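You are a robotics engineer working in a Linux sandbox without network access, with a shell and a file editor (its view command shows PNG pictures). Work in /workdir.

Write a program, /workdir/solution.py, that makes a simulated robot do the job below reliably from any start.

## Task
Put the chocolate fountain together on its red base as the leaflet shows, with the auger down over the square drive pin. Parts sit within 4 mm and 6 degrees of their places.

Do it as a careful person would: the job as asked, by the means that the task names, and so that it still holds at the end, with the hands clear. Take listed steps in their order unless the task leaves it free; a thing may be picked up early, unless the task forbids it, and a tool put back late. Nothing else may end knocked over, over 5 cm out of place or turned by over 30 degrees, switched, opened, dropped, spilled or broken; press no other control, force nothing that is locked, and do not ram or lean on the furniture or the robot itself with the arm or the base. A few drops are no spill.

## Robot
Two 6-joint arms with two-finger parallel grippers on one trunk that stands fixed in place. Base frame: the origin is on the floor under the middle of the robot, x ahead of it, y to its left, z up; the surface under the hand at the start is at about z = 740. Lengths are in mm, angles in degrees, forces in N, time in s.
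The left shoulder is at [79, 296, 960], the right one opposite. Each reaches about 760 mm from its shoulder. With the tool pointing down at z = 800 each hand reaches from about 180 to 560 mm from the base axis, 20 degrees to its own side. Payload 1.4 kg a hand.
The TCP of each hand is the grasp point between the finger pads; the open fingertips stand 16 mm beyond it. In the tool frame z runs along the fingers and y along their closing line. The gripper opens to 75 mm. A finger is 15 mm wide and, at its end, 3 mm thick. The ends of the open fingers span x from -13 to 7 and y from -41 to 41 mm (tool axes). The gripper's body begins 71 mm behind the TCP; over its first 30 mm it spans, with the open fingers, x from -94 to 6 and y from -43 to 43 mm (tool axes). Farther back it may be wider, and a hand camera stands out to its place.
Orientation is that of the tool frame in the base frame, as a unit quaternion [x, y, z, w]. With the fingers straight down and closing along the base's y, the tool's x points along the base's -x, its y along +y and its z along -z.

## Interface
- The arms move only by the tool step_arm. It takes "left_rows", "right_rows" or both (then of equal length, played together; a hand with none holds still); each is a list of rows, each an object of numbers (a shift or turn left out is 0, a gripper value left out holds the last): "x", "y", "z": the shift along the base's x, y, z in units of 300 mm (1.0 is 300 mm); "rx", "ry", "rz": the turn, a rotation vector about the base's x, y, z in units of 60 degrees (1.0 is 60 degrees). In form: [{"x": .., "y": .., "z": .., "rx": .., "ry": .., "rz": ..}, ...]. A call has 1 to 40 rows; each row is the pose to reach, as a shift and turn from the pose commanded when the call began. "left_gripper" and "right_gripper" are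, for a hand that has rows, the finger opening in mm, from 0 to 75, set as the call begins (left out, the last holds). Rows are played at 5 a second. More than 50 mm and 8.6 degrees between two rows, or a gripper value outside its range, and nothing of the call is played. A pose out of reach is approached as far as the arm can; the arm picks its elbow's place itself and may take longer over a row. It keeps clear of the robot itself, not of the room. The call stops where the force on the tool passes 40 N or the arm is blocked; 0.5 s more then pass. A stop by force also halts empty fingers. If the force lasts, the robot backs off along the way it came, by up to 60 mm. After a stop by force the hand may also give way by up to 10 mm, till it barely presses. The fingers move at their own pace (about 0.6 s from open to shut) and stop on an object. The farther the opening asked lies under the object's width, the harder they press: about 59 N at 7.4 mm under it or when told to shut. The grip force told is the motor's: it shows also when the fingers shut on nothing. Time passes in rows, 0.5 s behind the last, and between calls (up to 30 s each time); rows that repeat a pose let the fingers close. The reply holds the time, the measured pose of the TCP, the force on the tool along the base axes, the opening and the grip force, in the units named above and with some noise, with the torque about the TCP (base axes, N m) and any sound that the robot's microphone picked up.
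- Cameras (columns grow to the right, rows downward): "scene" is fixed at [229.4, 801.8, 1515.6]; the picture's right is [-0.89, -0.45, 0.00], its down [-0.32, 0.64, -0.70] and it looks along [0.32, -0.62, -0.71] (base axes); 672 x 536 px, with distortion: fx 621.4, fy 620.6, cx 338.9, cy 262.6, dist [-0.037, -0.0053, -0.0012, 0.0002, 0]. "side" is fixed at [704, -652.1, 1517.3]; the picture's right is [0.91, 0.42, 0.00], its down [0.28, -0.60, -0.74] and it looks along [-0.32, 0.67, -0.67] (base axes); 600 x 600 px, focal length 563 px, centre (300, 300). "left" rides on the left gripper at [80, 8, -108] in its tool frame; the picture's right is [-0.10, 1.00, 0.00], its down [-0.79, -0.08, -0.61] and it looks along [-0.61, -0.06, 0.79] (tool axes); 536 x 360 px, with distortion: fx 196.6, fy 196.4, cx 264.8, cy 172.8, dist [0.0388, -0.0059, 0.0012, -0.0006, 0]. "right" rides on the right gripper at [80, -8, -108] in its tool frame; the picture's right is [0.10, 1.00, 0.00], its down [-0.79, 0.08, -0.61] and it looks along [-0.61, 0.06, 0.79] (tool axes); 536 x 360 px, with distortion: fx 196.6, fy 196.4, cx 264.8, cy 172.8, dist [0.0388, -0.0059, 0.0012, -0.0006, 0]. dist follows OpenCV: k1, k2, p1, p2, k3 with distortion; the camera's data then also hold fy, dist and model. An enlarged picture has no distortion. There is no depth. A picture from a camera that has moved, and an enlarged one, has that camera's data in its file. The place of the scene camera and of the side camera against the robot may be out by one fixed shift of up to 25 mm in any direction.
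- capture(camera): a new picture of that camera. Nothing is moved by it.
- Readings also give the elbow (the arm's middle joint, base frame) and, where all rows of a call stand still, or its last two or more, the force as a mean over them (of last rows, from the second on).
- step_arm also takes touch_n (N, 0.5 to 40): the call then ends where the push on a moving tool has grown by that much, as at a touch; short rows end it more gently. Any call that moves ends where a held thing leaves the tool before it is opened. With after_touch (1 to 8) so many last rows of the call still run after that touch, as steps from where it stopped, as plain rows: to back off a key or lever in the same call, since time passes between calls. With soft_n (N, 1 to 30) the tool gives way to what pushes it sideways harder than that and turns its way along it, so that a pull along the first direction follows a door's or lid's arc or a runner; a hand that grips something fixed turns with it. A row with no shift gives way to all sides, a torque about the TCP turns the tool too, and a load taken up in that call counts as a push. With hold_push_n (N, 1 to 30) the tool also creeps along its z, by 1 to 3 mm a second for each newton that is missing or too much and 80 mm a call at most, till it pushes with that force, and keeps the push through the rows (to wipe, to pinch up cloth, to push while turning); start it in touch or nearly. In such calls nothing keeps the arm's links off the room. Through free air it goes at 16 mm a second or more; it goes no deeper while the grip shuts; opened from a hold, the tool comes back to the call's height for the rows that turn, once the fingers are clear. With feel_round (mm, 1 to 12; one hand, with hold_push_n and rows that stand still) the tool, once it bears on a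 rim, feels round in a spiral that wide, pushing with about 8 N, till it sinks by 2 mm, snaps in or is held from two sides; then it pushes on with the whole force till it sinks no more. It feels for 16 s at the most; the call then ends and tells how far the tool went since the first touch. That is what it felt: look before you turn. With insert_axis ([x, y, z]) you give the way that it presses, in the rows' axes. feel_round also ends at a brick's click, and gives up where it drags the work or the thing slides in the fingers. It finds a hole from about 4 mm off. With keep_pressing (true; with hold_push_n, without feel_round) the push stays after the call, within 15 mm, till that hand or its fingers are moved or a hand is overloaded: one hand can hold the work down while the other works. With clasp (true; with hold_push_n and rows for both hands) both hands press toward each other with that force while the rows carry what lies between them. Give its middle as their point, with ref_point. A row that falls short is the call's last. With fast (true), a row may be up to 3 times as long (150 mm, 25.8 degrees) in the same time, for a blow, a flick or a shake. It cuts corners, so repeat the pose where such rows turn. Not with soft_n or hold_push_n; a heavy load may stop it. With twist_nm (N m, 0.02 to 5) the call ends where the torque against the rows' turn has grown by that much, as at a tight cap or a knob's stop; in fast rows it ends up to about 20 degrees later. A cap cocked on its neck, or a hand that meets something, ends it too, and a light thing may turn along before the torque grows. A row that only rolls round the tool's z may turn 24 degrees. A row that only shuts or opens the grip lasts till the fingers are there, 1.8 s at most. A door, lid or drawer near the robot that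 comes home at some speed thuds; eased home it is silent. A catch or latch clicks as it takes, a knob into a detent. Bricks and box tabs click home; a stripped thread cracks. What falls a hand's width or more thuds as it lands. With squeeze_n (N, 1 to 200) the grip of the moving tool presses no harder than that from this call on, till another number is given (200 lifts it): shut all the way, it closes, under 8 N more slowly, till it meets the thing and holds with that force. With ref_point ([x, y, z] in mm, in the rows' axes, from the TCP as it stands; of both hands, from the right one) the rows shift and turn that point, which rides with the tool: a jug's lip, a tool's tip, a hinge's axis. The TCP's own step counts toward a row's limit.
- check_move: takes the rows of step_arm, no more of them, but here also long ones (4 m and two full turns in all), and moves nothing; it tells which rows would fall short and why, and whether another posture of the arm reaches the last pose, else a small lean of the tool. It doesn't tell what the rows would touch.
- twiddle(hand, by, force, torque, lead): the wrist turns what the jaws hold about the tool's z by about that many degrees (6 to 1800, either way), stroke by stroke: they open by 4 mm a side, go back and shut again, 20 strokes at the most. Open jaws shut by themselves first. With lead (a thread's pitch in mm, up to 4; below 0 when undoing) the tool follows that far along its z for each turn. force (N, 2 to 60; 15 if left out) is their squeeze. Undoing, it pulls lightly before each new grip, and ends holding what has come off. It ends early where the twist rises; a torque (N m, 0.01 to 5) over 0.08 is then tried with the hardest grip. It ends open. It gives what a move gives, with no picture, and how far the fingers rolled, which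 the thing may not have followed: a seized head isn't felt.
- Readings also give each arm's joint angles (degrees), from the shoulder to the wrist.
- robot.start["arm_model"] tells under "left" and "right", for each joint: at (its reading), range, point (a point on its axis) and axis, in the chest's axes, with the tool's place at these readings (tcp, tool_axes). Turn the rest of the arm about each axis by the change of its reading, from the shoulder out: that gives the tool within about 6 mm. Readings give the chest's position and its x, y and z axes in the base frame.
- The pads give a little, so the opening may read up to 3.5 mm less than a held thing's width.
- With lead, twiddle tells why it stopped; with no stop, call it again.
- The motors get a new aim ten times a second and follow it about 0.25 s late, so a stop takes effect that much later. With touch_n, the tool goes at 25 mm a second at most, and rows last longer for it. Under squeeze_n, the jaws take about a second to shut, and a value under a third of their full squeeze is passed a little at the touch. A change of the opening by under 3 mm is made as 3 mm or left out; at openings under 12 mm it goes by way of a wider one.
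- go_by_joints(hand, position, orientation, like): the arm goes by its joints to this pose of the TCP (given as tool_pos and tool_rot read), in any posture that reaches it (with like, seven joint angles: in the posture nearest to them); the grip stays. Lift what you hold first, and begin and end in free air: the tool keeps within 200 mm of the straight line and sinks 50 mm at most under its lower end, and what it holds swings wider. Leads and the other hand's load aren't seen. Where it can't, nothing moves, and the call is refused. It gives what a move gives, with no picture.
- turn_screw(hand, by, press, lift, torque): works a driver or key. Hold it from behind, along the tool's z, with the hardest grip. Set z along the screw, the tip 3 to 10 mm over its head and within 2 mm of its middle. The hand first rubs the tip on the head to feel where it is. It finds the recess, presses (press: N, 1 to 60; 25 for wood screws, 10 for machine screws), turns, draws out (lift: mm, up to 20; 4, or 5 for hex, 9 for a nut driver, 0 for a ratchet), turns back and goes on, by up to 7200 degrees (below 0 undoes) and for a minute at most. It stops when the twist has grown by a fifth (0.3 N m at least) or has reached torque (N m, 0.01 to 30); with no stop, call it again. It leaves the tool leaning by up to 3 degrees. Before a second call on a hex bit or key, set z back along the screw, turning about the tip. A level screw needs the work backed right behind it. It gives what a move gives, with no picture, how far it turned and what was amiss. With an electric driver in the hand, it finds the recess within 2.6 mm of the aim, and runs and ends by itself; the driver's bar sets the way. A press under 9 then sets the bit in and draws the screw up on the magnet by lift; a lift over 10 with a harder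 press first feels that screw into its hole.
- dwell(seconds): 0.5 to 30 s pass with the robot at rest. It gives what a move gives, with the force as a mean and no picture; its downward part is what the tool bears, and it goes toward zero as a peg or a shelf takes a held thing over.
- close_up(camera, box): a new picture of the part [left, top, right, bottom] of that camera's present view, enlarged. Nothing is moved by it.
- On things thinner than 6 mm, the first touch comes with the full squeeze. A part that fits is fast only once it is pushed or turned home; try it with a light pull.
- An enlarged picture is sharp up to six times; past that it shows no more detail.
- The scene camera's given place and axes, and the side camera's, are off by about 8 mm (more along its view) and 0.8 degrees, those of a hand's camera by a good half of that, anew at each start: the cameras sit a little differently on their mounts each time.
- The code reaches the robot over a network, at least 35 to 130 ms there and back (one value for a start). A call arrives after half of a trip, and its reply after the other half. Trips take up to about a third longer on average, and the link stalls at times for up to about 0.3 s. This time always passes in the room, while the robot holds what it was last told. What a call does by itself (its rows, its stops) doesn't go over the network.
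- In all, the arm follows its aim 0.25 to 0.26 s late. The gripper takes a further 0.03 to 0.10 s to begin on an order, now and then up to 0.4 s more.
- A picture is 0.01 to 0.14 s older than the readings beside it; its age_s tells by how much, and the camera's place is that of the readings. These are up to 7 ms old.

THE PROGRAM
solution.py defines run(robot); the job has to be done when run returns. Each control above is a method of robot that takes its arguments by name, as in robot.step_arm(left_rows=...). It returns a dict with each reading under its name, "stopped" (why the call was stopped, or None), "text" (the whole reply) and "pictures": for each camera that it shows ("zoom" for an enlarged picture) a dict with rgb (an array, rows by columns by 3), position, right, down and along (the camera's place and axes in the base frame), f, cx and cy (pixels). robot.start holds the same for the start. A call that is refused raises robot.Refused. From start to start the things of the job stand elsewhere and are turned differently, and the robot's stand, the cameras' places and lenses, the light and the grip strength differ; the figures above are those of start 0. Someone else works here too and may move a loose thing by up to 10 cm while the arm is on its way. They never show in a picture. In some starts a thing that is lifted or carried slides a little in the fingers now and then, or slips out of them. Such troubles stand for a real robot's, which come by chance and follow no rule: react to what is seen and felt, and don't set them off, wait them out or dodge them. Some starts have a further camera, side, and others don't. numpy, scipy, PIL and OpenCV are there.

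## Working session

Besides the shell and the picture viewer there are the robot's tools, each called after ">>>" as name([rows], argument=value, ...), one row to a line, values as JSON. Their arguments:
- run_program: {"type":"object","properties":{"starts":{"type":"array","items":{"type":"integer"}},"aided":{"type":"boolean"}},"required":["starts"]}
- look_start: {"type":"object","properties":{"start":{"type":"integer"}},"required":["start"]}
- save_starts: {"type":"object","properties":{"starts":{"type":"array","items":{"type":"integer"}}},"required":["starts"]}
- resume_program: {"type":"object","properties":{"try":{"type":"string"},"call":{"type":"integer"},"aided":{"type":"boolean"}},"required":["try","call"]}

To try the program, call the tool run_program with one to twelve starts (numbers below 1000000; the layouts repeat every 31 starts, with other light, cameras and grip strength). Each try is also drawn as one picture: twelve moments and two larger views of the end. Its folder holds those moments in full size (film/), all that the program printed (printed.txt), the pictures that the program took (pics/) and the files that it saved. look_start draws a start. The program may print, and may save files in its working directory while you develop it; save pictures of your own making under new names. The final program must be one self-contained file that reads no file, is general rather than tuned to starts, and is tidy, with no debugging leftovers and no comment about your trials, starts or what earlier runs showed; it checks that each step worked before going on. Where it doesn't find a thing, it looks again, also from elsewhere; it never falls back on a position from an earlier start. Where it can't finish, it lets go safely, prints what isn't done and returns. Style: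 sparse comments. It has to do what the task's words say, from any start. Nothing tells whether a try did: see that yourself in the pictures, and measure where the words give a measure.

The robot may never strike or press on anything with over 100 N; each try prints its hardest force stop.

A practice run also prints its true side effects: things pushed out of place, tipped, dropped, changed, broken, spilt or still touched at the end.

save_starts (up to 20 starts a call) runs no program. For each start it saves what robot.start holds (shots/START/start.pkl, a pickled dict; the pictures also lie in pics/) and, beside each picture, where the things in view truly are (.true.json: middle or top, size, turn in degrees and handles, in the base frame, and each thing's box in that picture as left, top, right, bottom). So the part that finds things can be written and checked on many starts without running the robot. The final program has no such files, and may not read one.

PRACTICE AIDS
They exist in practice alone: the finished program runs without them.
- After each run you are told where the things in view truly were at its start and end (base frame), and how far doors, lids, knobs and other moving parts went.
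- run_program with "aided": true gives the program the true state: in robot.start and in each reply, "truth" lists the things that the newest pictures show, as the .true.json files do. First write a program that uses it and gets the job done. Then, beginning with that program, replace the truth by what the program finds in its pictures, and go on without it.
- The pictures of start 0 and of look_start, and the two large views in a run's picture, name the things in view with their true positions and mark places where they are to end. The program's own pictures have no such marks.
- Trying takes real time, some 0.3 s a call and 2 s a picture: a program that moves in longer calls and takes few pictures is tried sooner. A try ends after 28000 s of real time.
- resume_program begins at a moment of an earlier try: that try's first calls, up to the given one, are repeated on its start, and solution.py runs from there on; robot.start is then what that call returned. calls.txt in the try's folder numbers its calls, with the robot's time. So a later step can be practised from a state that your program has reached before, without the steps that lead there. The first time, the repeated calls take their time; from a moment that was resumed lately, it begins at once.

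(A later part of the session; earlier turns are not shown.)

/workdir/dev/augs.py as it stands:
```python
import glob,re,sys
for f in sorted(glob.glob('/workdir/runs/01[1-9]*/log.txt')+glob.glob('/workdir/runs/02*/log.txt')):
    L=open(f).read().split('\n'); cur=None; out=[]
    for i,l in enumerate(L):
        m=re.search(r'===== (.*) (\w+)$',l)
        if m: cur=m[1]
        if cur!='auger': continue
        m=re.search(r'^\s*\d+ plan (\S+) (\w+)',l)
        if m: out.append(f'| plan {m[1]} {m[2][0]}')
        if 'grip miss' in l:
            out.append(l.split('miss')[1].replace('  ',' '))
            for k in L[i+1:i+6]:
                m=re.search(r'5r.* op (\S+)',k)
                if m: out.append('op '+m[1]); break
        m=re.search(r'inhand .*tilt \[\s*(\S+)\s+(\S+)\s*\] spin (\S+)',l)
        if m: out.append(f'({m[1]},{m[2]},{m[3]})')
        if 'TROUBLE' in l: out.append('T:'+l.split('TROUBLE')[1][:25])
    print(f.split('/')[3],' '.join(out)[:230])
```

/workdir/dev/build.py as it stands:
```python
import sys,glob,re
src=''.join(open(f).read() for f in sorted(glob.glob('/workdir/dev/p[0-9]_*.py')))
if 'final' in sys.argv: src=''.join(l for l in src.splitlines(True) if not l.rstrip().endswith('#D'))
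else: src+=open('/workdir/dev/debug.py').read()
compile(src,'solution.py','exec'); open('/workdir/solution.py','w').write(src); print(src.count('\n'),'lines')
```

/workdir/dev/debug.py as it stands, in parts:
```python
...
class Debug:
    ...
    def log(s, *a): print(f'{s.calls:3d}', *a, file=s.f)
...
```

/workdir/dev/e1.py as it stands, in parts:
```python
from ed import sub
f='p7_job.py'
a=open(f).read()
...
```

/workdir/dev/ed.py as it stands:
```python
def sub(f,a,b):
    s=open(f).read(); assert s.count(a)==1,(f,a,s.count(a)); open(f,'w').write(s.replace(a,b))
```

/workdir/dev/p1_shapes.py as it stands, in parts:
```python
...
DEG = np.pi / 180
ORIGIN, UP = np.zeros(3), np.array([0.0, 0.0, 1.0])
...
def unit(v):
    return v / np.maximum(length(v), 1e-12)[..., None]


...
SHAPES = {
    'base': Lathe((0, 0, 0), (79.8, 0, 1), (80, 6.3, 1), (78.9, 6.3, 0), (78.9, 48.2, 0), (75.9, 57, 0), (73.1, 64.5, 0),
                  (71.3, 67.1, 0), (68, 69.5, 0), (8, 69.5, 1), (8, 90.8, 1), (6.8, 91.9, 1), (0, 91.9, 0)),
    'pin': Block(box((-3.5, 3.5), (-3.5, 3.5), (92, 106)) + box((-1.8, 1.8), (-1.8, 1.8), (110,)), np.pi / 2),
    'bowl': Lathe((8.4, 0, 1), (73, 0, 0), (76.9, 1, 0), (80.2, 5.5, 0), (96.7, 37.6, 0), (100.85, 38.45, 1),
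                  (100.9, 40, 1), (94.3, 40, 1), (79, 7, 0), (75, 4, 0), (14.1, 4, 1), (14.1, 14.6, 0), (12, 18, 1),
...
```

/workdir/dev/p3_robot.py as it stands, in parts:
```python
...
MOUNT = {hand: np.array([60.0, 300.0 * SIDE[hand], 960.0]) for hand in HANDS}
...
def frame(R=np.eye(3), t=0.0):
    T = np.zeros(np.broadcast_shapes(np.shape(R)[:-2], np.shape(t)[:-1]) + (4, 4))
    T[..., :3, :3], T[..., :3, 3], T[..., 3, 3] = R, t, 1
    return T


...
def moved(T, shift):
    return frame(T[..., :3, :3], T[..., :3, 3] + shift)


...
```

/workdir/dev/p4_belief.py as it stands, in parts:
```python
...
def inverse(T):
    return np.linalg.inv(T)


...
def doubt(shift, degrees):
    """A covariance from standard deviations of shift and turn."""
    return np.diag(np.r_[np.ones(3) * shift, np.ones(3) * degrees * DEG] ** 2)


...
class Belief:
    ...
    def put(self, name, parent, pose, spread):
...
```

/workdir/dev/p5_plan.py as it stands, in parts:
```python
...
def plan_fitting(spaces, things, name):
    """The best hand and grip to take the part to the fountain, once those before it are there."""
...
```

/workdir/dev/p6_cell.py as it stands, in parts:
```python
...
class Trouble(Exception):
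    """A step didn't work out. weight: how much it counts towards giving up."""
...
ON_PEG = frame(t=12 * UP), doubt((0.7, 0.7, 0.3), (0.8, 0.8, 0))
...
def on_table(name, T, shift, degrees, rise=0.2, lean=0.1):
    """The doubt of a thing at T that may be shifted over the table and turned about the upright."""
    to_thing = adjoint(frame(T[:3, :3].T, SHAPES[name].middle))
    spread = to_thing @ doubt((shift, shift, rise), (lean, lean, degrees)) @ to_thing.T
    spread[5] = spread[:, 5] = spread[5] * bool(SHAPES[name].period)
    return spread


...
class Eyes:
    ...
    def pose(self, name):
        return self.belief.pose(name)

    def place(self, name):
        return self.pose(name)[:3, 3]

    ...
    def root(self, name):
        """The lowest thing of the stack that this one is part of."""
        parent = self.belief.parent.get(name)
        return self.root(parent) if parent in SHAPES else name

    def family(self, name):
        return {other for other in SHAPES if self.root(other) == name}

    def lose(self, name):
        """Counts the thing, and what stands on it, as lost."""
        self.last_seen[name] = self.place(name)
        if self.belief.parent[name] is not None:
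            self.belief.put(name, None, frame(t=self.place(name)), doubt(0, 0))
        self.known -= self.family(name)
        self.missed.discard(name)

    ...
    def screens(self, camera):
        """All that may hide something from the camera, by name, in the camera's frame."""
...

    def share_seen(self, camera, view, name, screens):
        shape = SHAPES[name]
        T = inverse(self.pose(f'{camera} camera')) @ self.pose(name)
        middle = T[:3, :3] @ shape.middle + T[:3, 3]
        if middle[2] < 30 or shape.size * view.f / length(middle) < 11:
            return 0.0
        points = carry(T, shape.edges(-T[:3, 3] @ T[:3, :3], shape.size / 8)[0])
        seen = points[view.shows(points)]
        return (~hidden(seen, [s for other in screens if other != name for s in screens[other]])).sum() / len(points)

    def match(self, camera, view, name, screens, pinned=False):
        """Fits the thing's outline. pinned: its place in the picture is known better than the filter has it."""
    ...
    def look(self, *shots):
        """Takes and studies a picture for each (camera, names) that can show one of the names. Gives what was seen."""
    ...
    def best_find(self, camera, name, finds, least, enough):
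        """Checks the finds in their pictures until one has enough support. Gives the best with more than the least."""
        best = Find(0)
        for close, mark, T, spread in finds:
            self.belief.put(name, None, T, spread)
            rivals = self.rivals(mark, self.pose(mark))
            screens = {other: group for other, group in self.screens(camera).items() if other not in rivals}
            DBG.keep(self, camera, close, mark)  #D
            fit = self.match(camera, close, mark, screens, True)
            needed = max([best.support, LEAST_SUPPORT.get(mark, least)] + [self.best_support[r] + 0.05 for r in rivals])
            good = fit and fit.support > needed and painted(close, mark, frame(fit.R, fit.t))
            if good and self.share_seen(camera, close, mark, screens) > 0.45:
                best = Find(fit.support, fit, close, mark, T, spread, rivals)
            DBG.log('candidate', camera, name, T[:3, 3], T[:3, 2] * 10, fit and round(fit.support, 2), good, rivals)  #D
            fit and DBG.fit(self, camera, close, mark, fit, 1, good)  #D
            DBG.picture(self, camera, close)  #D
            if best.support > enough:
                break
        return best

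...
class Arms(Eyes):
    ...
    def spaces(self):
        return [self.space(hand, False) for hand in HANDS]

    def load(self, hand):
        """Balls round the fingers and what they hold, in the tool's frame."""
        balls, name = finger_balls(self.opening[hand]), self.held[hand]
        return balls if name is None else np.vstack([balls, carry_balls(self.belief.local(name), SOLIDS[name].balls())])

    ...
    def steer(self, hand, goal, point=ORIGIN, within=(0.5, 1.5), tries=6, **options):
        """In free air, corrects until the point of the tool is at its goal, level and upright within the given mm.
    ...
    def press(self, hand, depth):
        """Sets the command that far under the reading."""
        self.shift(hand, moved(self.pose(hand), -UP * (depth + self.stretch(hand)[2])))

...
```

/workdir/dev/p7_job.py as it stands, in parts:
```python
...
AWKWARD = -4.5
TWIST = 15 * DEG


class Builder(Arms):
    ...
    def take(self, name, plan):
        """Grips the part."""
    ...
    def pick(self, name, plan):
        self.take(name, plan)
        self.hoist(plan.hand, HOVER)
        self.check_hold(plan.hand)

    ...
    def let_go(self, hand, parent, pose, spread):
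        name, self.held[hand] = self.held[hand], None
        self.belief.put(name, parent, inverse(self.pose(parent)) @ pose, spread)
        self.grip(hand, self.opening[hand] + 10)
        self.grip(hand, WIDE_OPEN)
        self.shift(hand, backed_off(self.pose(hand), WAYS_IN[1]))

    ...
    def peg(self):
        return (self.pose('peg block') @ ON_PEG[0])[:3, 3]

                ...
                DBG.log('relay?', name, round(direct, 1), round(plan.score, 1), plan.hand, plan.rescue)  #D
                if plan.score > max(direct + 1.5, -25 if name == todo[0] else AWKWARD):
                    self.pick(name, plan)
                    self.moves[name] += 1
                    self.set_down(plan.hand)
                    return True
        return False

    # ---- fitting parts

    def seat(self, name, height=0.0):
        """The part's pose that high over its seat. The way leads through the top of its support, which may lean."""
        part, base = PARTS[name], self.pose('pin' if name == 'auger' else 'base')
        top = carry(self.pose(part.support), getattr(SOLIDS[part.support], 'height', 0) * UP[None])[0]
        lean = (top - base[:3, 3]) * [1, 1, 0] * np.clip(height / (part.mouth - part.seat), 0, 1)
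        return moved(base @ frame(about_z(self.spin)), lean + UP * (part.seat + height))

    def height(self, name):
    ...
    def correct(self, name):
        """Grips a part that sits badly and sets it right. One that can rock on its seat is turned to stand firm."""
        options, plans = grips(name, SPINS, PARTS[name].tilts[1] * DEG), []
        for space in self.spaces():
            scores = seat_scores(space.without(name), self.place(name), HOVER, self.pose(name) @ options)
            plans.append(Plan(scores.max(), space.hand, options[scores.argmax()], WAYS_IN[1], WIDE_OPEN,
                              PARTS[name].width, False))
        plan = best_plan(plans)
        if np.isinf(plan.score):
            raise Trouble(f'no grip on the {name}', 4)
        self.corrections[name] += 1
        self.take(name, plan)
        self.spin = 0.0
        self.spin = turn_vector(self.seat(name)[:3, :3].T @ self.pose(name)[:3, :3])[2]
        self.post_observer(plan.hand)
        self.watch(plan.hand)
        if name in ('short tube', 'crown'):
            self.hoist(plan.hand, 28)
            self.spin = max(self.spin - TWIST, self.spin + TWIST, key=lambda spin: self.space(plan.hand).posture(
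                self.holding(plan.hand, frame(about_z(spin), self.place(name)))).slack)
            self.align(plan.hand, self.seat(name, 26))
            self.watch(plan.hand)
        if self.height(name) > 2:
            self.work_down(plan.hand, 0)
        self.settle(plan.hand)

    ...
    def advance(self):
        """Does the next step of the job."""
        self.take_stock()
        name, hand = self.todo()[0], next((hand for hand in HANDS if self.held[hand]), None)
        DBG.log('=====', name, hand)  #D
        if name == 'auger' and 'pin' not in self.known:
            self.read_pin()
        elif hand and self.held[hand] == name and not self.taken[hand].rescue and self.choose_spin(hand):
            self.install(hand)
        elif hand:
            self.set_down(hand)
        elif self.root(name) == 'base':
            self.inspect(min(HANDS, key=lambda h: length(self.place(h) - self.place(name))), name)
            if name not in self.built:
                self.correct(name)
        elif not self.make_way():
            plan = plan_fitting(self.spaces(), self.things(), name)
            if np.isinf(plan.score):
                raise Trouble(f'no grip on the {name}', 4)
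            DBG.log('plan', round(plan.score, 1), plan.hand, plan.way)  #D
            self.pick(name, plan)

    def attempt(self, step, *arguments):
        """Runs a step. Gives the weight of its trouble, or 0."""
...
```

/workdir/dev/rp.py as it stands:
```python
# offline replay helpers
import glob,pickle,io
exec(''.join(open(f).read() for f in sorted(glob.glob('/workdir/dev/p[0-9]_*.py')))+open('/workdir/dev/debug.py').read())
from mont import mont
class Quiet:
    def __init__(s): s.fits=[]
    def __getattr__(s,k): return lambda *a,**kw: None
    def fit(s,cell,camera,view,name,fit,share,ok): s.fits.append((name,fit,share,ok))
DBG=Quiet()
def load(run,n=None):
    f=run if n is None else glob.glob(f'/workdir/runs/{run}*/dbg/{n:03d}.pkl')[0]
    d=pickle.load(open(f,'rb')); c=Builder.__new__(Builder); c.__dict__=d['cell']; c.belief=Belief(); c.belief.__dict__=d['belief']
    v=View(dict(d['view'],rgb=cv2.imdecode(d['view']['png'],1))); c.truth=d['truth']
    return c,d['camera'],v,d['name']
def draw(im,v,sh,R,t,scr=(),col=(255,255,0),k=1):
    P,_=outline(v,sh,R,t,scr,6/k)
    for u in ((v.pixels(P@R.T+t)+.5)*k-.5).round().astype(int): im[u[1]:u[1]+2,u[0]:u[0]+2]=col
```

```bash
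cd /workdir/dev; python3 augs.py | grep "^01[6-9]" | cut -c1-190
```

```text
016_start40 | plan -1.1 l  [ 1. -0.1 -0.1] op 23.2 (52.6,-0.,-107.2) (52.6,-1.2,-109.0) T: the auger was dropped on  [ 0.3 -0.4 0.6] op 15.2 (86.3,-0.,-111.4) T: the auger is not seen in T: 
016_start51 | plan -1.1 l  [ 0.8 -0.7 0.2] op 24.7 (53.,-0.,-92.0) (53.,-0.9,-92.2) T: the auger was dropped on  [-0.1 -0.7 -0.2] op 15.7 (-88.1,0.,-90.7) (-87.7,-0.3,-91.4) (-87.8,-0.2,-91.
016_start54 | plan -0.3 l  [-0.1 -0.5 0.4] op 25.1 (57.,-0.,-93.2) (57.2,-0.7,-92.9) T: the auger was dropped on | plan -1.2 l  [ 0.2 -0.6 1. ] op 23.2 (44.6,-0.,-117.2) (45.1,-1.,-117.3)
016_start57 | plan -1.4 l  [-0.2 0.1 0.8] op 23.2 (60.4,0.,-112.7) (60.5,-0.9,-113.1)
016_start59 | plan -14.4 l  [0.2 0.8 0.1] op 23.5 (77.7,-0.,-69.8) (77.9,1.2,-70.2) T: the auger was dropped on T: no grip on the auger  T: no grip on the auger  T: no grip on the auger  T: 
016_start65 | plan -3.1 l  [ 0.4 0.3 -0.1] op 23.5 (72.2,-0.,-101.4) (72.,-0.8,-103.9) T: the auger was dropped on T: not found: auger  T: not found: auger 
017_start28 | plan -14.7 l  [ 1.2 -1.  0. ] op 21.8 (76.4,-0.,-69.0) (80.5,7.3,-70.9) (88.7,23.1,-74.7) T: the auger does not go do T: no place to put the auge T: no place to put the auge T:
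017_start34 | plan -3.3 l  [-0.2 0.4 0.2] op 22.9 (72.3,0.,-106.8) (72.2,-0.6,-109.9)
017_start40 | plan -1.1 l  [ 0.8 -0.7 0.2] op 23.6 (53.5,0.,-107.3) (53.5,-1.,-108.6)
017_start52 | plan -2.4 l  [1.7 0.4 0. ] op 23.4 (64.4,-0.,-60.4) (64.1,-1.4,-63.5)
017_start53 | plan -0.7 l  [ 0. -0.5 0.1] op 23.7 (53.1,-0.,-74.9) (53.2,-0.9,-75.6)
017_start55 | plan -0.0 l  [-0.6 0.2 0.2] op 23.8 (56.5,-0.,-76.5) (56.4,-0.6,-75.7)
017_start71 | plan -1.1 l  [0.2 0.2 0.8] op 23.5 (52.5,0.,-105.6) (49.,-0.2,-110.8) T: the auger slipped out of  [-0.5 -0.6 -0.4] op 15.8 (85.8,-0.,-44.5) (85.6,0.6,-44.9) (85.6,0.5,-45.5) |
017_start82 | plan -1.2 l  [0.4 0. 0.1] op 24.7 (53.5,-0.,-98.8) (53.2,-1.,-99.0)
017_start85 | plan -0.4 l  [-0.7 0.2 0. ] op 24.6 (49.1,-0.,-97.4) (49.,-0.7,-97.2)
017_start88 | plan -1.4 l  [ 0.3 -0.4 0.5] op 22.9 (64.7,-0.,-112.7) (64.5,-1.6,-112.8)
018_start62 | plan -1.0 l  [ 1.4 -0.6 0.5] op 24.4 (57.5,-0.,-44.4) (57.2,-1.1,-45.4)
018_start63  [ 0.4 -0.1 -0.2] op 54.6 (42.3,-0.,-14.9) (42.2,0.3,-14.9) (42.2,0.3,-14.9) | plan -0.0 l  [ 0.5 -0.5 1. ] op 23.5 (56.7,0.,-75.3) (56.7,-1.2,-73.4)
018_start64 | plan -2.9 l  [ 0.7 -0.5 -0.1] op 24.3 (45.3,0.,-81.7) (45.4,-0.8,-81.1)
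018_start66 | plan -2.3 l  [-0.3 -0.4 0.6] op 24.5 (44.4,-0.,-89.3) (44.9,-1.6,-95.7)
018_start67 | plan -0.2 l  [ 0.6 -0.5 0.3] op 23.9 (56.6,-0.,-82.8) (55.9,-0.9,-78.1)
018_start68 | plan -0.2 l  [-1.7 0.4 -0.4] op 24.5 (56.6,0.,-82.2) (56.7,-0.5,-83.3)
018_start69  [0.2 0.1 0.4] op 43.3 (33.9,0.,90.0) (33.9,0.4,90.0) (33.8,0.3,90.0) | plan -0.5 l  [0.6 0.5 0.6] op 24.5 (52.9,-0.,-97.3) (52.7,-1.4,-99.4)
018_start72 | plan -1.0 l  [1.3 0.1 0.5] op 24.6 (57.3,0.,-127.8) (57.3,1.2,-128.3)
018_start74 | plan -0.5 l  [-0.6 0.1 0.3] op 23.9 (61.,0.,-77.8) (60.8,-0.3,-77.8)
018_start77 | plan -0.1 l  [-0.2 -0.4 0.3] op 23.7 (56.7,-0.,-75.4) (56.8,-0.8,-75.6)
018_start79 | plan -1.0 l  [ 0.3 -0.5 0.4] op 24.3 (52.5,0.,-83.0) (54.7,-0.7,-82.2)
018_start90 | plan -14.7 l  [0.4 0.1 0.2] op 23.6 (77.,-0.,-69.6) (76.9,0.5,-70.5) (79.1,-7.5,-64.1) T: the auger does not go ho
019_start59 | plan -14.7 l  [ 0.4 -0.  0.2] op 23.5 (76.2,-0.,-69.0) (76.,0.2,-70.1)
019_start68 | plan -0.2 l  [-1.3 -0.7 0.3] op 24.1 (56.8,0.,-82.7) (56.8,-0.6,-81.4)
019_start90 | plan -14.7 l  [ 0.5 -0.3 0.3] op 23.2 (76.8,-0.,-68.8) (78.,1.9,-69.8) (98.,23.9,-83.4) T: the auger does not go do (99.4,23.7,-85.8) T: the auger slipped out of T: no grip on 
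019_start99 | plan -0.2 l  [-1.8 -0.6 0.1] op 24.6 (56.2,0.,-83.7) (56.4,-0.6,-84.0)
```

```bash
cd /workdir/dev; cat > e3.py <<'EOF'
from ed import sub
sub('p7_job.py','''TWIST = 15 * DEG
''','''TWIST = 15 * DEG
DRAW = 30
''')
sub('p7_job.py','''    # ---- fitting parts
''','''    def draw_in(self, plan):
        """Slides the peg block a little towards the arm if the auger's grip is much the better for it."""
        hand, things = plan.hand, self.things()
        way = DRAW * unit((MOUNT[hand] - self.peg()) * [1, 1, 0])
        nearer = {**things, **{name: moved(things[name], way) for name in self.family('peg block')}}
        if self.moves['peg block'] or plan_fitting(self.spaces(), nearer, 'auger').score < plan.score + 2.5:
            return False
        self.take('auger', plan)
        self.moves['peg block'] += 1
        start = self.pose(hand)
        for share in (0.25, 0.5, 0.75, 1):
            self.steer(hand, moved(start, share * way + 3 * UP), within=(3, 3), tries=2)
        self.press(hand, 0)
        shift = (self.place(hand) - start[:3, 3]) * [1, 1, 0]
        block = moved(things['peg block'], shift)
        self.belief.put('peg block', None, block, on_table('peg block', block, 3, 5))
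        self.let_go(hand, 'peg block', moved(things['auger'], shift), ON_PEG[1] + doubt(0, (0, 0, 3)))
        if 'auger' not in self.look((hand, ['auger', 'peg block'])):
            self.lose('auger')
        return True

    # ---- fitting parts
''')
sub('p7_job.py','''            DBG.log('plan', round(plan.score, 1), plan.hand, plan.way)  #D
            self.pick(name, plan)
''','''            DBG.log('plan', round(plan.score, 1), plan.hand, plan.way)  #D
            if self.root(name) != 'peg block' or not self.draw_in(plan):
                self.pick(name, plan)
''')
sub('p6_cell.py','''    def share_seen(self, camera, view, name, screens):
        shape = SHAPES[name]
        T = inverse(self.pose(f'{camera} camera')) @ self.pose(name)
''','''    def share_seen(self, camera, view, name, screens, fit=None):
        """How much of the thing's outline is in view, where it is believed to be or where the fit has it."""
        shape = SHAPES[name]
        T = frame(fit.R, fit.t) if fit else inverse(self.pose(f'{camera} camera')) @ self.pose(name)
''')
sub('p6_cell.py','''            if good and self.share_seen(camera, close, mark, screens) > 0.45:
''','''            if good and self.share_seen(camera, close, mark, screens, fit) > 0.45:
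''')
EOF
python3 e3.py; python3 build.py; python3 lint.py
cat > z8.py <<'EOF'
from rp import *
c,cam,v,mark=load('019_start90',77)
T=c.pose('auger'); print(T[:3,3],mark)
rivals=c.rivals(mark,T); screens={o:g for o,g in c.screens(cam).items() if o not in rivals}
fit=c.match(cam,v,mark,screens,True); print(fit.support,fit.count,c.share_seen(cam,v,mark,screens),c.share_seen(cam,v,mark,screens,fit))
EOF
python3 z8.py
```

```text
2278 lines
unused __getattr__
[768.8 186.1 765.3] auger
0.9758754050441262 15 0.6818181818181818 0.021739130434782608
```

```bash
cd /workdir/dev; cat > e3.py <<'EOF'
from ed import sub
sub('p7_job.py','''            if np.isinf(plan.score):
                raise Trouble(f'no grip on the {name}', 4)
            DBG.log('plan\'''','''            if np.isinf(plan.score):
                self.lose(name)
                raise Trouble(f'no grip on the {name}', 4)
            DBG.log('plan\'''')
EOF
python3 e3.py; python3 build.py; python3 lint.py
```

```text
2279 lines
unused __getattr__
```

>>> run_program(starts=[90,28,59,121], aided=true)

```text
start 90: the program ran to its end; ended at 877 s after 906 calls; force stops 0; side effects: none; picture: runs/020_start90/film.png
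truly, at the start (base frame, mm): fountain base middle [422.0, 191.0, 795.0], turned -4.0 degrees; fountain bowl middle [488.0, 514.0, 760.0], turned -34.0 degrees; fountain auger middle [801.0, 244.0, 825.0], turned -72.0 degrees; long tower tube middle [679.0, 148.0, 792.0], turned -172.0 degrees; large fountain tier middle [435.0, 6.0, 760.0], turned -91.0 degrees; short tower tube middle [605.0, 227.0, 778.0], turned -95.0 degrees; small fountain tier middle [429.0, -190.0, 758.0], turned 175.0 degrees; fountain crown middle [634.0, 12.0, 755.0], turned -20.0 degrees
truly, at the end (base frame, mm): fountain base middle [422.0, 191.0, 795.0], turned -4.0 degrees; fountain bowl middle [423.0, 190.0, 830.0], turned -79.0 degrees; fountain auger middle [422.0, 190.0, 905.0], turned -95.0 degrees; long tower tube middle [423.0, 190.0, 866.0], turned 143.0 degrees; large fountain tier middle [423.0, 191.0, 874.0], turned -80.0 degrees; short tower tube middle [423.0, 190.0, 943.0], turned -84.0 degrees; small fountain tier middle [423.0, 189.0, 947.0], turned -173.0 degrees; fountain crown middle [423.0, 190.0, 984.0], turned -63.0 degrees
Setback: the small tier slipped out of the left hand
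The crown is no longer where it was.
Setback: something has been moved
The fountain is put together.

start 28: the program ran to its end; ended at 754 s after 787 calls; force stops 0; side effects: none; picture: runs/020_start28/film.png
truly, at the start (base frame, mm): fountain base middle [422.0, 191.0, 795.0], turned -4.0 degrees; fountain bowl middle [488.0, 514.0, 760.0], turned -34.0 degrees; fountain auger middle [801.0, 244.0, 825.0], turned -72.0 degrees; long tower tube middle [679.0, 148.0, 792.0], turned -172.0 degrees; large fountain tier middle [435.0, 5.0, 760.0], turned -91.0 degrees; short tower tube middle [605.0, 226.0, 778.0], turned -95.0 degrees; small fountain tier middle [429.0, -190.0, 758.0], turned 175.0 degrees; fountain crown middle [634.0, 12.0, 755.0], turned -20.0 degrees
truly, at the end (base frame, mm): fountain base middle [422.0, 191.0, 795.0], turned -4.0 degrees; fountain bowl middle [422.0, 190.0, 830.0], turned -79.0 degrees; fountain auger middle [422.0, 190.0, 905.0], turned -89.0 degrees; long tower tube middle [422.0, 190.0, 866.0], turned 143.0 degrees; large fountain tier middle [422.0, 191.0, 874.0], turned -76.0 degrees; short tower tube middle [422.0, 190.0, 943.0], turned -84.0 degrees; small fountain tier middle [423.0, 189.0, 947.0], turned -145.0 degrees; fountain crown middle [422.0, 190.0, 984.0], turned -31.0 degrees
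The fountain is put together.

start 59: the program ran to its end; ended at 837 s after 855 calls; force stops 0; side effects: none; picture: runs/020_start59/film.png
truly, at the start (base frame, mm): fountain base middle [422.0, 191.0, 795.0], turned -4.0 degrees; fountain bowl middle [488.0, 514.0, 760.0], turned -34.0 degrees; fountain auger middle [801.0, 244.0, 825.0], turned -72.0 degrees; long tower tube middle [679.0, 148.0, 792.0], turned -172.0 degrees; large fountain tier middle [435.0, 6.0, 760.0], turned -91.0 degrees; short tower tube middle [605.0, 227.0, 778.0], turned -95.0 degrees; small fountain tier middle [429.0, -190.0, 758.0], turned 175.0 degrees; fountain crown middle [634.0, 12.0, 755.0], turned -20.0 degrees
truly, at the end (base frame, mm): fountain base middle [422.0, 191.0, 795.0], turned -4.0 degrees; fountain bowl middle [423.0, 189.0, 830.0], turned -79.0 degrees; long tower tube middle [423.0, 189.0, 866.0], turned 143.0 degrees; large fountain tier middle [424.0, 190.0, 874.0], turned -76.0 degrees; short tower tube middle [423.0, 190.0, 943.0], turned -85.0 degrees; small fountain tier middle [423.0, 191.0, 947.0], turned -145.0 degrees; fountain crown middle [422.0, 190.0, 984.0], turned -46.0 degrees
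The fountain is put together.

start 121: the program ran to its end; ended at 751 s after 787 calls; force stops 0; side effects: none; picture: runs/020_start121/film.png
truly, at the start (base frame, mm): fountain base middle [422.0, 191.0, 795.0], turned -4.0 degrees; fountain bowl middle [488.0, 514.0, 760.0], turned -34.0 degrees; fountain auger middle [801.0, 244.0, 825.0], turned -72.0 degrees; long tower tube middle [679.0, 148.0, 792.0], turned -172.0 degrees; large fountain tier middle [435.0, 5.0, 760.0], turned -91.0 degrees; short tower tube middle [605.0, 226.0, 778.0], turned -95.0 degrees; small fountain tier middle [429.0, -190.0, 758.0], turned 175.0 degrees; fountain crown middle [634.0, 12.0, 755.0], turned -20.0 degrees
truly, at the end (base frame, mm): fountain base middle [422.0, 191.0, 795.0], turned -4.0 degrees; fountain bowl middle [423.0, 190.0, 830.0], turned -81.0 degrees; fountain auger middle [422.0, 190.0, 905.0], turned -94.0 degrees; large fountain tier middle [423.0, 190.0, 874.0], turned -76.0 degrees; short tower tube middle [423.0, 190.0, 943.0], turned -84.0 degrees; small fountain tier middle [423.0, 190.0, 947.0], turned -145.0 degrees; fountain crown middle [423.0, 190.0, 984.0], turned -30.0 degrees
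The fountain is put together.
```

```bash
cd /workdir/dev; python3 augs.py | grep "^020" | cut -c1-230; for s in 90 28 59 121; do echo $s; grep "TRUE peg" ../runs/020_start$s/log.txt | tail -2; done; awk '/===== auger/{c++} c>=2 && c<3' ../runs/020_start28/log.txt | cut -c1-170 | sed -n '20,62p'
```

```text
020_start121 | plan -14.9 l  [-0.1 -0.5 0.1] op 23.5 (76.8,0.,-69.0) | plan -3.1 l  [ 0.7 0.1 -0. ] op 23.2 (68.9,-0.,-60.2) (68.8,-0.9,-63.1)
020_start28 | plan -14.7 l  [-0.9 0.1 0.6] op 23.0 (76.9,0.,-67.6) | plan -3.5 l  [0.3 1.3 0.2] op 23.2 (68.9,0.,-60.8) (68.,-1.3,-65.1)
020_start59 | plan -14.9 l  [ 0.2 -0. -0.1] op 23.8 (76.5,-0.,-69.7) | plan -4.1 l  [-0.3 0.3 0.2] op 22.7 (70.,0.,-62.2) (69.3,-0.9,-66.2)
020_start90 | plan -15.0 l  [-1.2 -0.5 -0.5] op 23.2 (77.1,0.,-69.0) | plan -4.0 l  [ 0.2 -0.8 0. ] op 23.9 (69.1,0.,-54.3) (68.9,-0.8,-55.8)
90
149    TRUE peg block [772.0, 246.0, 755.0] [740.0, 770.0] tilt 0 yaw -71.0
177    TRUE peg block [770.0, 246.0, 755.0] [740.0, 770.0] tilt 0 yaw -71.0
28
177    TRUE peg block [774.0, 249.0, 755.0] [740.0, 770.0] tilt 0 yaw -72.0
178    TRUE peg block [771.0, 249.0, 755.0] [740.0, 770.0] tilt 0 yaw -72.0
59
172    TRUE peg block [773.0, 247.0, 755.0] [740.0, 770.0] tilt 0 yaw -72.0
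173    TRUE peg block [771.0, 247.0, 755.0] [740.0, 770.0] tilt 0 yaw -72.0
121
144    TRUE peg block [773.0, 246.0, 755.0] [740.0, 770.0] tilt 0 yaw -72.0
172    TRUE peg block [770.0, 247.0, 755.0] [740.0, 770.0] tilt 0 yaw -73.0
140    TRUE auger [794.0, 244.0, 825.0] [752.0, 898.0] tilt 1 yaw -71.0
140    TRUE peg block [794.0, 245.0, 755.0] [740.0, 770.0] tilt 0 yaw -71.0
140  mv l 1r [-7.5  0.5  3. ] err [-0.1 -0.6 -1.2] [-0.  -0.3 -0.2] F [ 9  0 -3] st [-0.1  0.4  0.6] op 23.0
141    TRUE auger [788.0, 244.0, 825.0] [752.0, 898.0] tilt 1 yaw -71.0
141    TRUE peg block [787.0, 245.0, 755.0] [740.0, 770.0] tilt 0 yaw -71.0
141  mv l 1r [-7.4  1.1  0. ] err [-0.   0.2 -0.9] [0.  0.3 0.2] F [ 7  0 -3] st [-0.1  0.3  1.5] op 23.0
142    TRUE auger [780.0, 245.0, 825.0] [752.0, 899.0] tilt 1 yaw -71.0
142    TRUE peg block [780.0, 246.0, 755.0] [740.0, 770.0] tilt 0 yaw -71.0
142  mv l 1r [-7.5  0.4  0. ] err [ 0.   0.4 -0.2] [0.  0.1 0. ] F [ 4  0 -2] st [-0.1 -0.1  1.8] op 23.0
143    TRUE auger [773.0, 245.0, 825.0] [752.0, 899.0] tilt 1 yaw -71.0
143    TRUE peg block [773.0, 247.0, 755.0] [740.0, 770.0] tilt 0 yaw -71.0
143  mv l 1r [-7.5  0.1  0. ] err [0.2 1.4 0.5] [-0.1  0.   0.1] F [ 8 -1 -3] st [-0.4 -1.5  1.3] op 23.0
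144  mv l 1r [-0.   0.  -1.3] err [-0.4 -1.2  0.1] [ 0.1  0.2 -0.1] F [1 0 0] st [ 0.  -0.3  1.2] op 22.7
145    TRUE auger [772.0, 247.0, 825.0] [752.0, 898.0] tilt 0 yaw -70.0
145  mv l 5r [ 0.  0. -0.] err [0.1 0.2 0.2] [ 0. -0.  0.] F [0 0 0] st [-0.1 -0.5  1. ] op 32.8
146  mv l 5r [ 0. -0.  0.] err [-0.  -0.2 -0.1] [-0.  0.  0.] F [1 0 0] st [-0.1 -0.3  1.1] op 75.0
147  mv l 4r [-24.8   1.5  70. ] err [ 1.6 -0.6  1.6] [-0.  -0.3  0. ] F [3 0 0] st [-1.6  0.2 -0.5] op 75.0
149 pic 56 left x1.9 au77/65/s1n19
152 pic 57 scene x1.0 le75/65/s2n2 bo72/97/s0n1 ba54/63/s1n0 lati56/100/s0n0 smti61/100/s0n1 au73/90/s1n3 lotu65/100/s0n0 !pebl66/45/s0n2 shtu68/100/s0n0 cr59/100/s0n0
152 pic 58 side x1.0 bo79/61/s0n1 le79/94/s2n1 ba65/62/s0n0 au71/100/s1n3 !lati51/18/s0n0 !lotu70/16/s0n0 pebl72/93/s0n3 shtu59/56/s0n0 smti71/100/s0n0
```

>>> run_program(starts=[100,101,102,103,104,105,106,107,108,109,110,111], aided=false)

```text
start 100: the program ran to its end; ended at 755 s after 697 calls; force stops 0; side effects: none; picture: runs/021_start100/film.png
truly, at the start (base frame, mm): fountain base middle [396.0, 301.0, 795.0], turned -91.0 degrees; fountain bowl middle [383.0, 514.0, 760.0], turned 173.0 degrees; fountain auger middle [570.0, 444.0, 825.0], turned -102.0 degrees; long tower tube middle [596.0, 357.0, 792.0], turned 68.0 degrees; large fountain tier middle [246.0, 119.0, 760.0], turned 177.0 degrees; short tower tube middle [490.0, -8.0, 778.0], turned 175.0 degrees; small fountain tier middle [316.0, -58.0, 758.0], turned -41.0 degrees; fountain crown middle [399.0, 94.0, 755.0], turned -121.0 degrees; peg block middle [570.0, 444.0, 755.0], turned -102.0 degrees; fountain leaflet middle [679.0, 4.0, 873.0], turned -86.0 degrees
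truly, at the end (base frame, mm): fountain base middle [396.0, 301.0, 795.0], turned -91.0 degrees; fountain bowl middle [395.0, 301.0, 830.0], turned 138.0 degrees; long tower tube middle [396.0, 301.0, 866.0], turned 98.0 degrees; large fountain tier middle [395.0, 301.0, 874.0], turned -89.0 degrees; short tower tube middle [396.0, 301.0, 943.0], turned -142.0 degrees; small fountain tier middle [396.0, 301.0, 947.0], turned 19.0 degrees; fountain crown middle [394.0, 301.0, 984.0], turned -92.0 degrees; red plug middle [354.0, -685.0, 747.0], turned -90.0 degrees; red lead middle [247.0, -750.0, 743.0]; peg block middle [567.0, 444.0, 755.0], turned -102.0 degrees
The fountain is put together.

start 101: the program ran to its end; ended at 733 s after 684 calls; force stops 0; side effects: none; picture: runs/021_start101/film.png
truly, at the start (base frame, mm): fountain base middle [392.0, 319.0, 795.0], turned 176.0 degrees; fountain bowl middle [332.0, 549.0, 760.0], turned -105.0 degrees; fountain auger middle [510.0, 526.0, 825.0], turned -86.0 degrees; long tower tube middle [555.0, 645.0, 792.0], turned 59.0 degrees; large fountain tier middle [314.0, 127.0, 760.0], turned -96.0 degrees; short tower tube middle [543.0, 417.0, 778.0], turned -14.0 degrees; small fountain tier middle [504.0, -47.0, 758.0], turned 37.0 degrees; fountain crown middle [536.0, 213.0, 755.0], turned -70.0 degrees; peg block middle [510.0, 526.0, 755.0], turned -86.0 degrees
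truly, at the end (base frame, mm): fountain base middle [392.0, 319.0, 795.0], turned 176.0 degrees; fountain bowl middle [393.0, 321.0, 830.0], turned -160.0 degrees; fountain auger middle [392.0, 321.0, 905.0], turned -95.0 degrees; long tower tube middle [393.0, 321.0, 866.0], turned 26.0 degrees; large fountain tier middle [393.0, 321.0, 874.0], turned -44.0 degrees; short tower tube middle [393.0, 321.0, 943.0], turned 11.0 degrees; small fountain tier middle [393.0, 321.0, 947.0], turned 103.0 degrees; fountain crown middle [392.0, 320.0, 984.0], turned -120.0 degrees; red plug middle [404.0, -685.0, 747.0], turned -90.0 degrees; peg block middle [508.0, 526.0, 755.0], turned -86.0 degrees; red lead middle [297.0, -750.0, 743.0]
Setback: the small tier slipped out of the left hand
The fountain is put together.

start 102: the program ran to its end; ended at 746 s after 715 calls; force stops 0; side effects: none; picture: runs/021_start102/film.png
truly, at the start (base frame, mm): fountain base middle [345.0, 220.0, 795.0], turned 166.0 degrees; fountain bowl middle [311.0, 509.0, 760.0], turned -179.0 degrees; fountain auger middle [479.0, 464.0, 825.0], turned -95.0 degrees; long tower tube middle [459.0, 561.0, 792.0], turned 152.0 degrees; large fountain tier middle [244.0, 9.0, 760.0], turned -95.0 degrees; short tower tube middle [541.0, -77.0, 778.0], turned -115.0 degrees; small fountain tier middle [395.0, -139.0, 758.0], turned -10.0 degrees; fountain crown middle [525.0, 34.0, 755.0], turned -169.0 degrees; peg block middle [479.0, 464.0, 755.0], turned -95.0 degrees
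truly, at the end (base frame, mm): fountain base middle [345.0, 220.0, 795.0], turned 166.0 degrees; fountain bowl middle [345.0, 221.0, 830.0], turned 96.0 degrees; long tower tube middle [346.0, 221.0, 866.0], turned 85.0 degrees; large fountain tier middle [345.0, 222.0, 874.0], turned -125.0 degrees; short tower tube middle [346.0, 221.0, 943.0], turned -110.0 degrees; small fountain tier middle [346.0, 221.0, 947.0], turned 25.0 degrees; fountain crown middle [345.0, 222.0, 984.0], turned -180.0 degrees; peg block middle [475.0, 464.0, 755.0], turned -95.0 degrees; red plug middle [354.0, -785.0, 747.0], turned -90.0 degrees
The fountain is put together.

start 103: the program ran to its end; ended at 737 s after 715 calls; force stops 0; side effects: none; picture: runs/021_start103/film.png
truly, at the start (base frame, mm): fountain base middle [385.0, 191.0, 795.0], turned 12.0 degrees; fountain bowl middle [332.0, 467.0, 760.0], turned 4.0 degrees; fountain auger middle [498.0, 424.0, 825.0], turned -97.0 degrees; long tower tube middle [240.0, 145.0, 792.0], turned -95.0 degrees; large fountain tier middle [254.0, -69.0, 760.0], turned -82.0 degrees; short tower tube middle [509.0, 47.0, 778.0], turned 174.0 degrees; small fountain tier middle [397.0, -259.0, 758.0], turned 25.0 degrees; fountain crown middle [391.0, -34.0, 755.0], turned -47.0 degrees; peg block middle [498.0, 424.0, 755.0], turned -97.0 degrees
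truly, at the end (base frame, mm): fountain base middle [385.0, 191.0, 795.0], turned 12.0 degrees; fountain bowl middle [385.0, 190.0, 830.0], turned -70.0 degrees; fountain auger middle [385.0, 191.0, 905.0], turned -168.0 degrees; large fountain tier middle [386.0, 190.0, 874.0], turned -22.0 degrees; short tower tube middle [385.0, 191.0, 943.0], turned 169.0 degrees; small fountain tier middle [385.0, 190.0, 947.0], turned 59.0 degrees; fountain crown middle [385.0, 191.0, 984.0], turned -52.0 degrees; peg block middle [496.0, 422.0, 755.0], turned -96.0 degrees
The fountain is put together.

start 104: the program ran to its end; ended at 883 s after 862 calls; force stops 0; side effects: none; picture: runs/021_start104/film.png
truly, at the start (base frame, mm): fountain base middle [402.0, 197.0, 795.0], turned -31.0 degrees; fountain bowl middle [396.0, 481.0, 760.0], turned -90.0 degrees; fountain auger middle [720.0, 225.0, 825.0], turned -109.0 degrees; long tower tube middle [568.0, 374.0, 792.0], turned -9.0 degrees; large fountain tier middle [359.0, -5.0, 760.0], turned -85.0 degrees; short tower tube middle [568.0, 287.0, 778.0], turned 62.0 degrees; small fountain tier middle [477.0, -175.0, 758.0], turned -154.0 degrees; fountain crown middle [531.0, -54.0, 755.0], turned 160.0 degrees
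truly, at the end (base frame, mm): fountain base middle [402.0, 197.0, 795.0], turned -31.0 degrees; fountain bowl middle [402.0, 196.0, 830.0], turned -130.0 degrees; fountain auger middle [402.0, 197.0, 905.0], turned -121.0 degrees; large fountain tier middle [402.0, 196.0, 874.0], turned -64.0 degrees; short tower tube middle [402.0, 195.0, 943.0], turned 49.0 degrees; small fountain tier middle [401.0, 196.0, 947.0], turned -118.0 degrees; fountain crown middle [401.0, 195.0, 984.0], turned 155.0 degrees
Setback: the short tube slipped out of the left hand
The fountain is put together.

start 105: the program ran to its end; ended at 821 s after 856 calls; force stops 0; side effects: none; picture: runs/021_start105/film.png
truly, at the start (base frame, mm): fountain base middle [448.0, 197.0, 795.0], turned 100.0 degrees; fountain bowl middle [450.0, 416.0, 760.0], turned 86.0 degrees; fountain auger middle [728.0, 240.0, 825.0], turned -103.0 degrees; long tower tube middle [657.0, 479.0, 792.0], turned 101.0 degrees; large fountain tier middle [466.0, 1.0, 760.0], turned -168.0 degrees; short tower tube middle [608.0, 162.0, 778.0], turned 147.0 degrees; small fountain tier middle [416.0, -262.0, 758.0], turned 122.0 degrees; fountain crown middle [609.0, -25.0, 755.0], turned -123.0 degrees
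truly, at the end (base frame, mm): fountain base middle [448.0, 197.0, 795.0], turned 100.0 degrees; fountain bowl middle [450.0, 197.0, 830.0], turned 60.0 degrees; long tower tube middle [450.0, 197.0, 866.0], turned 77.0 degrees; large fountain tier middle [450.0, 198.0, 874.0], turned -163.0 degrees; short tower tube middle [450.0, 198.0, 943.0], turned 179.0 degrees; small fountain tier middle [450.0, 198.0, 947.0], turned 163.0 degrees; fountain crown middle [450.0, 198.0, 984.0], turned -132.0 degrees
The bowl is no longer where it was.
Setback: something has been moved
The fountain is put together.

start 106: the program ran to its end; ended at 670 s after 660 calls; force stops 0; side effects: none; picture: runs/021_start106/film.png
truly, at the start (base frame, mm): fountain base middle [403.0, 240.0, 795.0], turned -98.0 degrees; fountain bowl middle [447.0, 468.0, 760.0], turned 84.0 degrees; fountain auger middle [719.0, 332.0, 825.0], turned -89.0 degrees; long tower tube middle [685.0, 496.0, 792.0], turned -89.0 degrees; large fountain tier middle [394.0, 53.0, 760.0], turned -97.0 degrees; short tower tube middle [544.0, 12.0, 778.0], turned 44.0 degrees; small fountain tier middle [390.0, -121.0, 758.0], turned -166.0 degrees; fountain crown middle [583.0, 194.0, 755.0], turned 131.0 degrees
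truly, at the end (base frame, mm): fountain base middle [404.0, 240.0, 795.0], turned -98.0 degrees; fountain bowl middle [403.0, 240.0, 830.0], turned 49.0 degrees; long tower tube middle [404.0, 240.0, 866.0], turned -114.0 degrees; large fountain tier middle [403.0, 241.0, 874.0], turned -92.0 degrees; short tower tube middle [404.0, 241.0, 943.0], turned 55.0 degrees; small fountain tier middle [404.0, 242.0, 947.0], turned -126.0 degrees; fountain crown middle [403.0, 242.0, 984.0], turned 62.0 degrees; red plug middle [454.0, -735.0, 747.0], turned -90.0 degrees; red lead middle [347.0, -800.0, 743.0]
The fountain is put together.

start 107: the program ran to its end; ended at 732 s after 716 calls; force stops 0; side effects: none; picture: runs/021_start107/film.png
truly, at the start (base frame, mm): fountain base middle [492.0, 153.0, 795.0], turned -159.0 degrees; fountain bowl middle [381.0, 400.0, 760.0], turned -77.0 degrees; fountain auger middle [630.0, 364.0, 825.0], turned -59.0 degrees; long tower tube middle [633.0, 537.0, 792.0], turned 41.0 degrees; large fountain tier middle [378.0, -63.0, 760.0], turned -86.0 degrees; short tower tube middle [322.0, 150.0, 778.0], turned 76.0 degrees; small fountain tier middle [406.0, -296.0, 758.0], turned 60.0 degrees; fountain crown middle [515.0, -102.0, 755.0], turned 13.0 degrees
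truly, at the end (base frame, mm): fountain base middle [492.0, 153.0, 795.0], turned -159.0 degrees; fountain bowl middle [493.0, 154.0, 830.0], turned -100.0 degrees; large fountain tier middle [492.0, 156.0, 874.0], turned -60.0 degrees; short tower tube middle [492.0, 156.0, 943.0], turned 100.0 degrees; small fountain tier middle [492.0, 156.0, 947.0], turned 110.0 degrees; fountain crown middle [491.0, 155.0, 984.0], turned 38.0 degrees
The fountain is put together.

start 108: the program ran to its end; ended at 724 s after 729 calls; force stops 0; side effects: none; picture: runs/021_start108/film.png
truly, at the start (base frame, mm): fountain base middle [465.0, 172.0, 795.0], turned 94.0 degrees; fountain bowl middle [438.0, 418.0, 760.0], turned 83.0 degrees; fountain auger middle [732.0, 265.0, 825.0], turned -89.0 degrees; long tower tube middle [616.0, 511.0, 792.0], turned -153.0 degrees; large fountain tier middle [478.0, -37.0, 760.0], turned -75.0 degrees; short tower tube middle [611.0, -50.0, 778.0], turned 32.0 degrees; small fountain tier middle [397.0, -272.0, 758.0], turned -59.0 degrees; fountain crown middle [605.0, 229.0, 755.0], turned 159.0 degrees
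truly, at the end (base frame, mm): fountain base middle [465.0, 172.0, 795.0], turned 94.0 degrees; fountain bowl middle [466.0, 172.0, 830.0], turned 24.0 degrees; fountain auger middle [466.0, 172.0, 905.0], turned -87.0 degrees; long tower tube middle [466.0, 172.0, 866.0], turned 167.0 degrees; large fountain tier middle [466.0, 172.0, 874.0], turned -56.0 degrees; short tower tube middle [466.0, 172.0, 943.0], turned 37.0 degrees; small fountain tier middle [466.0, 173.0, 947.0], turned -18.0 degrees; fountain crown middle [465.0, 172.0, 984.0], turned 172.0 degrees
Setback: the bowl slipped out of the left hand
The fountain is put together.

start 109: the program ran to its end; ended at 866 s after 869 calls; force stops 0; side effects: none; picture: runs/021_start109/film.png
truly, at the start (base frame, mm): fountain base middle [501.0, 160.0, 795.0], turned -172.0 degrees; fountain bowl middle [464.0, 412.0, 760.0], turned -7.0 degrees; fountain auger middle [630.0, 348.0, 825.0], turned -93.0 degrees; long tower tube middle [730.0, 148.0, 792.0], turned -37.0 degrees; large fountain tier middle [433.0, -60.0, 760.0], turned -54.0 degrees; short tower tube middle [571.0, -152.0, 778.0], turned -96.0 degrees; small fountain tier middle [456.0, -287.0, 758.0], turned -48.0 degrees; fountain crown middle [625.0, -73.0, 755.0], turned 64.0 degrees
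truly, at the end (base frame, mm): fountain base middle [501.0, 160.0, 795.0], turned -172.0 degrees; fountain bowl middle [501.0, 161.0, 830.0], turned -41.0 degrees; fountain auger middle [501.0, 161.0, 905.0], turned -81.0 degrees; long tower tube middle [502.0, 161.0, 866.0], turned -12.0 degrees; large fountain tier middle [501.0, 161.0, 874.0], turned -34.0 degrees; short tower tube middle [501.0, 161.0, 943.0], turned -85.0 degrees; small fountain tier middle [500.0, 161.0, 947.0], turned -5.0 degrees; fountain crown middle [501.0, 162.0, 984.0], turned 104.0 degrees
The crown is no longer where it was.
Setback: something has been moved
The fountain is put together.

start 110: the program ran to its end; ended at 937 s after 876 calls; force stops 0; side effects: none; picture: runs/021_start110/film.png
truly, at the start (base frame, mm): fountain base middle [449.0, 273.0, 795.0], turned 0.0 degrees; fountain bowl middle [437.0, 518.0, 760.0], turned 34.0 degrees; fountain auger middle [677.0, 294.0, 825.0], turned -118.0 degrees; long tower tube middle [616.0, 178.0, 792.0], turned 0.0 degrees; large fountain tier middle [372.0, 22.0, 760.0], turned -82.0 degrees; short tower tube middle [514.0, 9.0, 778.0], turned 165.0 degrees; small fountain tier middle [421.0, -177.0, 758.0], turned -42.0 degrees; fountain crown middle [561.0, -182.0, 755.0], turned -54.0 degrees; peg block middle [677.0, 294.0, 755.0], turned -118.0 degrees
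truly, at the end (base frame, mm): fountain base middle [449.0, 273.0, 795.0], turned 0.0 degrees; fountain bowl middle [449.0, 271.0, 830.0], turned 4.0 degrees; fountain auger middle [448.0, 271.0, 905.0], turned -90.0 degrees; long tower tube middle [449.0, 272.0, 866.0], turned -45.0 degrees; large fountain tier middle [449.0, 272.0, 874.0], turned -18.0 degrees; short tower tube middle [448.0, 271.0, 943.0], turned 176.0 degrees; small fountain tier middle [447.0, 271.0, 947.0], turned 9.0 degrees; fountain crown middle [448.0, 272.0, 984.0], turned -15.0 degrees
Setback: the large tier slipped out of the left hand
Setback: the small tier slipped out of the left hand
The fountain is put together.

start 111: the program ran to its end; ended at 981 s after 881 calls; force stops 0; side effects: none; picture: runs/021_start111/film.png
truly, at the start (base frame, mm): fountain base middle [440.0, 188.0, 795.0], turned 81.0 degrees; fountain bowl middle [402.0, 417.0, 760.0], turned -15.0 degrees; fountain auger middle [688.0, 310.0, 825.0], turned -117.0 degrees; long tower tube middle [700.0, 183.0, 792.0], turned -113.0 degrees; large fountain tier middle [480.0, -24.0, 760.0], turned -82.0 degrees; short tower tube middle [612.0, 116.0, 778.0], turned -101.0 degrees; small fountain tier middle [351.0, -239.0, 758.0], turned 81.0 degrees; fountain crown middle [497.0, -272.0, 755.0], turned 40.0 degrees; peg block middle [688.0, 310.0, 755.0], turned -117.0 degrees
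truly, at the end (base frame, mm): fountain base middle [440.0, 188.0, 795.0], turned 81.0 degrees; fountain bowl middle [441.0, 188.0, 830.0], turned -60.0 degrees; fountain auger middle [441.0, 188.0, 905.0], turned -99.0 degrees; long tower tube middle [442.0, 188.0, 866.0], turned -97.0 degrees; large fountain tier middle [442.0, 188.0, 874.0], turned -67.0 degrees; short tower tube middle [442.0, 188.0, 943.0], turned -138.0 degrees; small fountain tier middle [441.0, 189.0, 947.0], turned 126.0 degrees; fountain crown middle [442.0, 189.0, 984.0], turned 82.0 degrees
The short tube is no longer where it was.
Setback: something has been moved
The short tube is no longer where it was.
Setback: something has been moved
Setback: the short tube is not well between the fingers
The fountain is put together.
```

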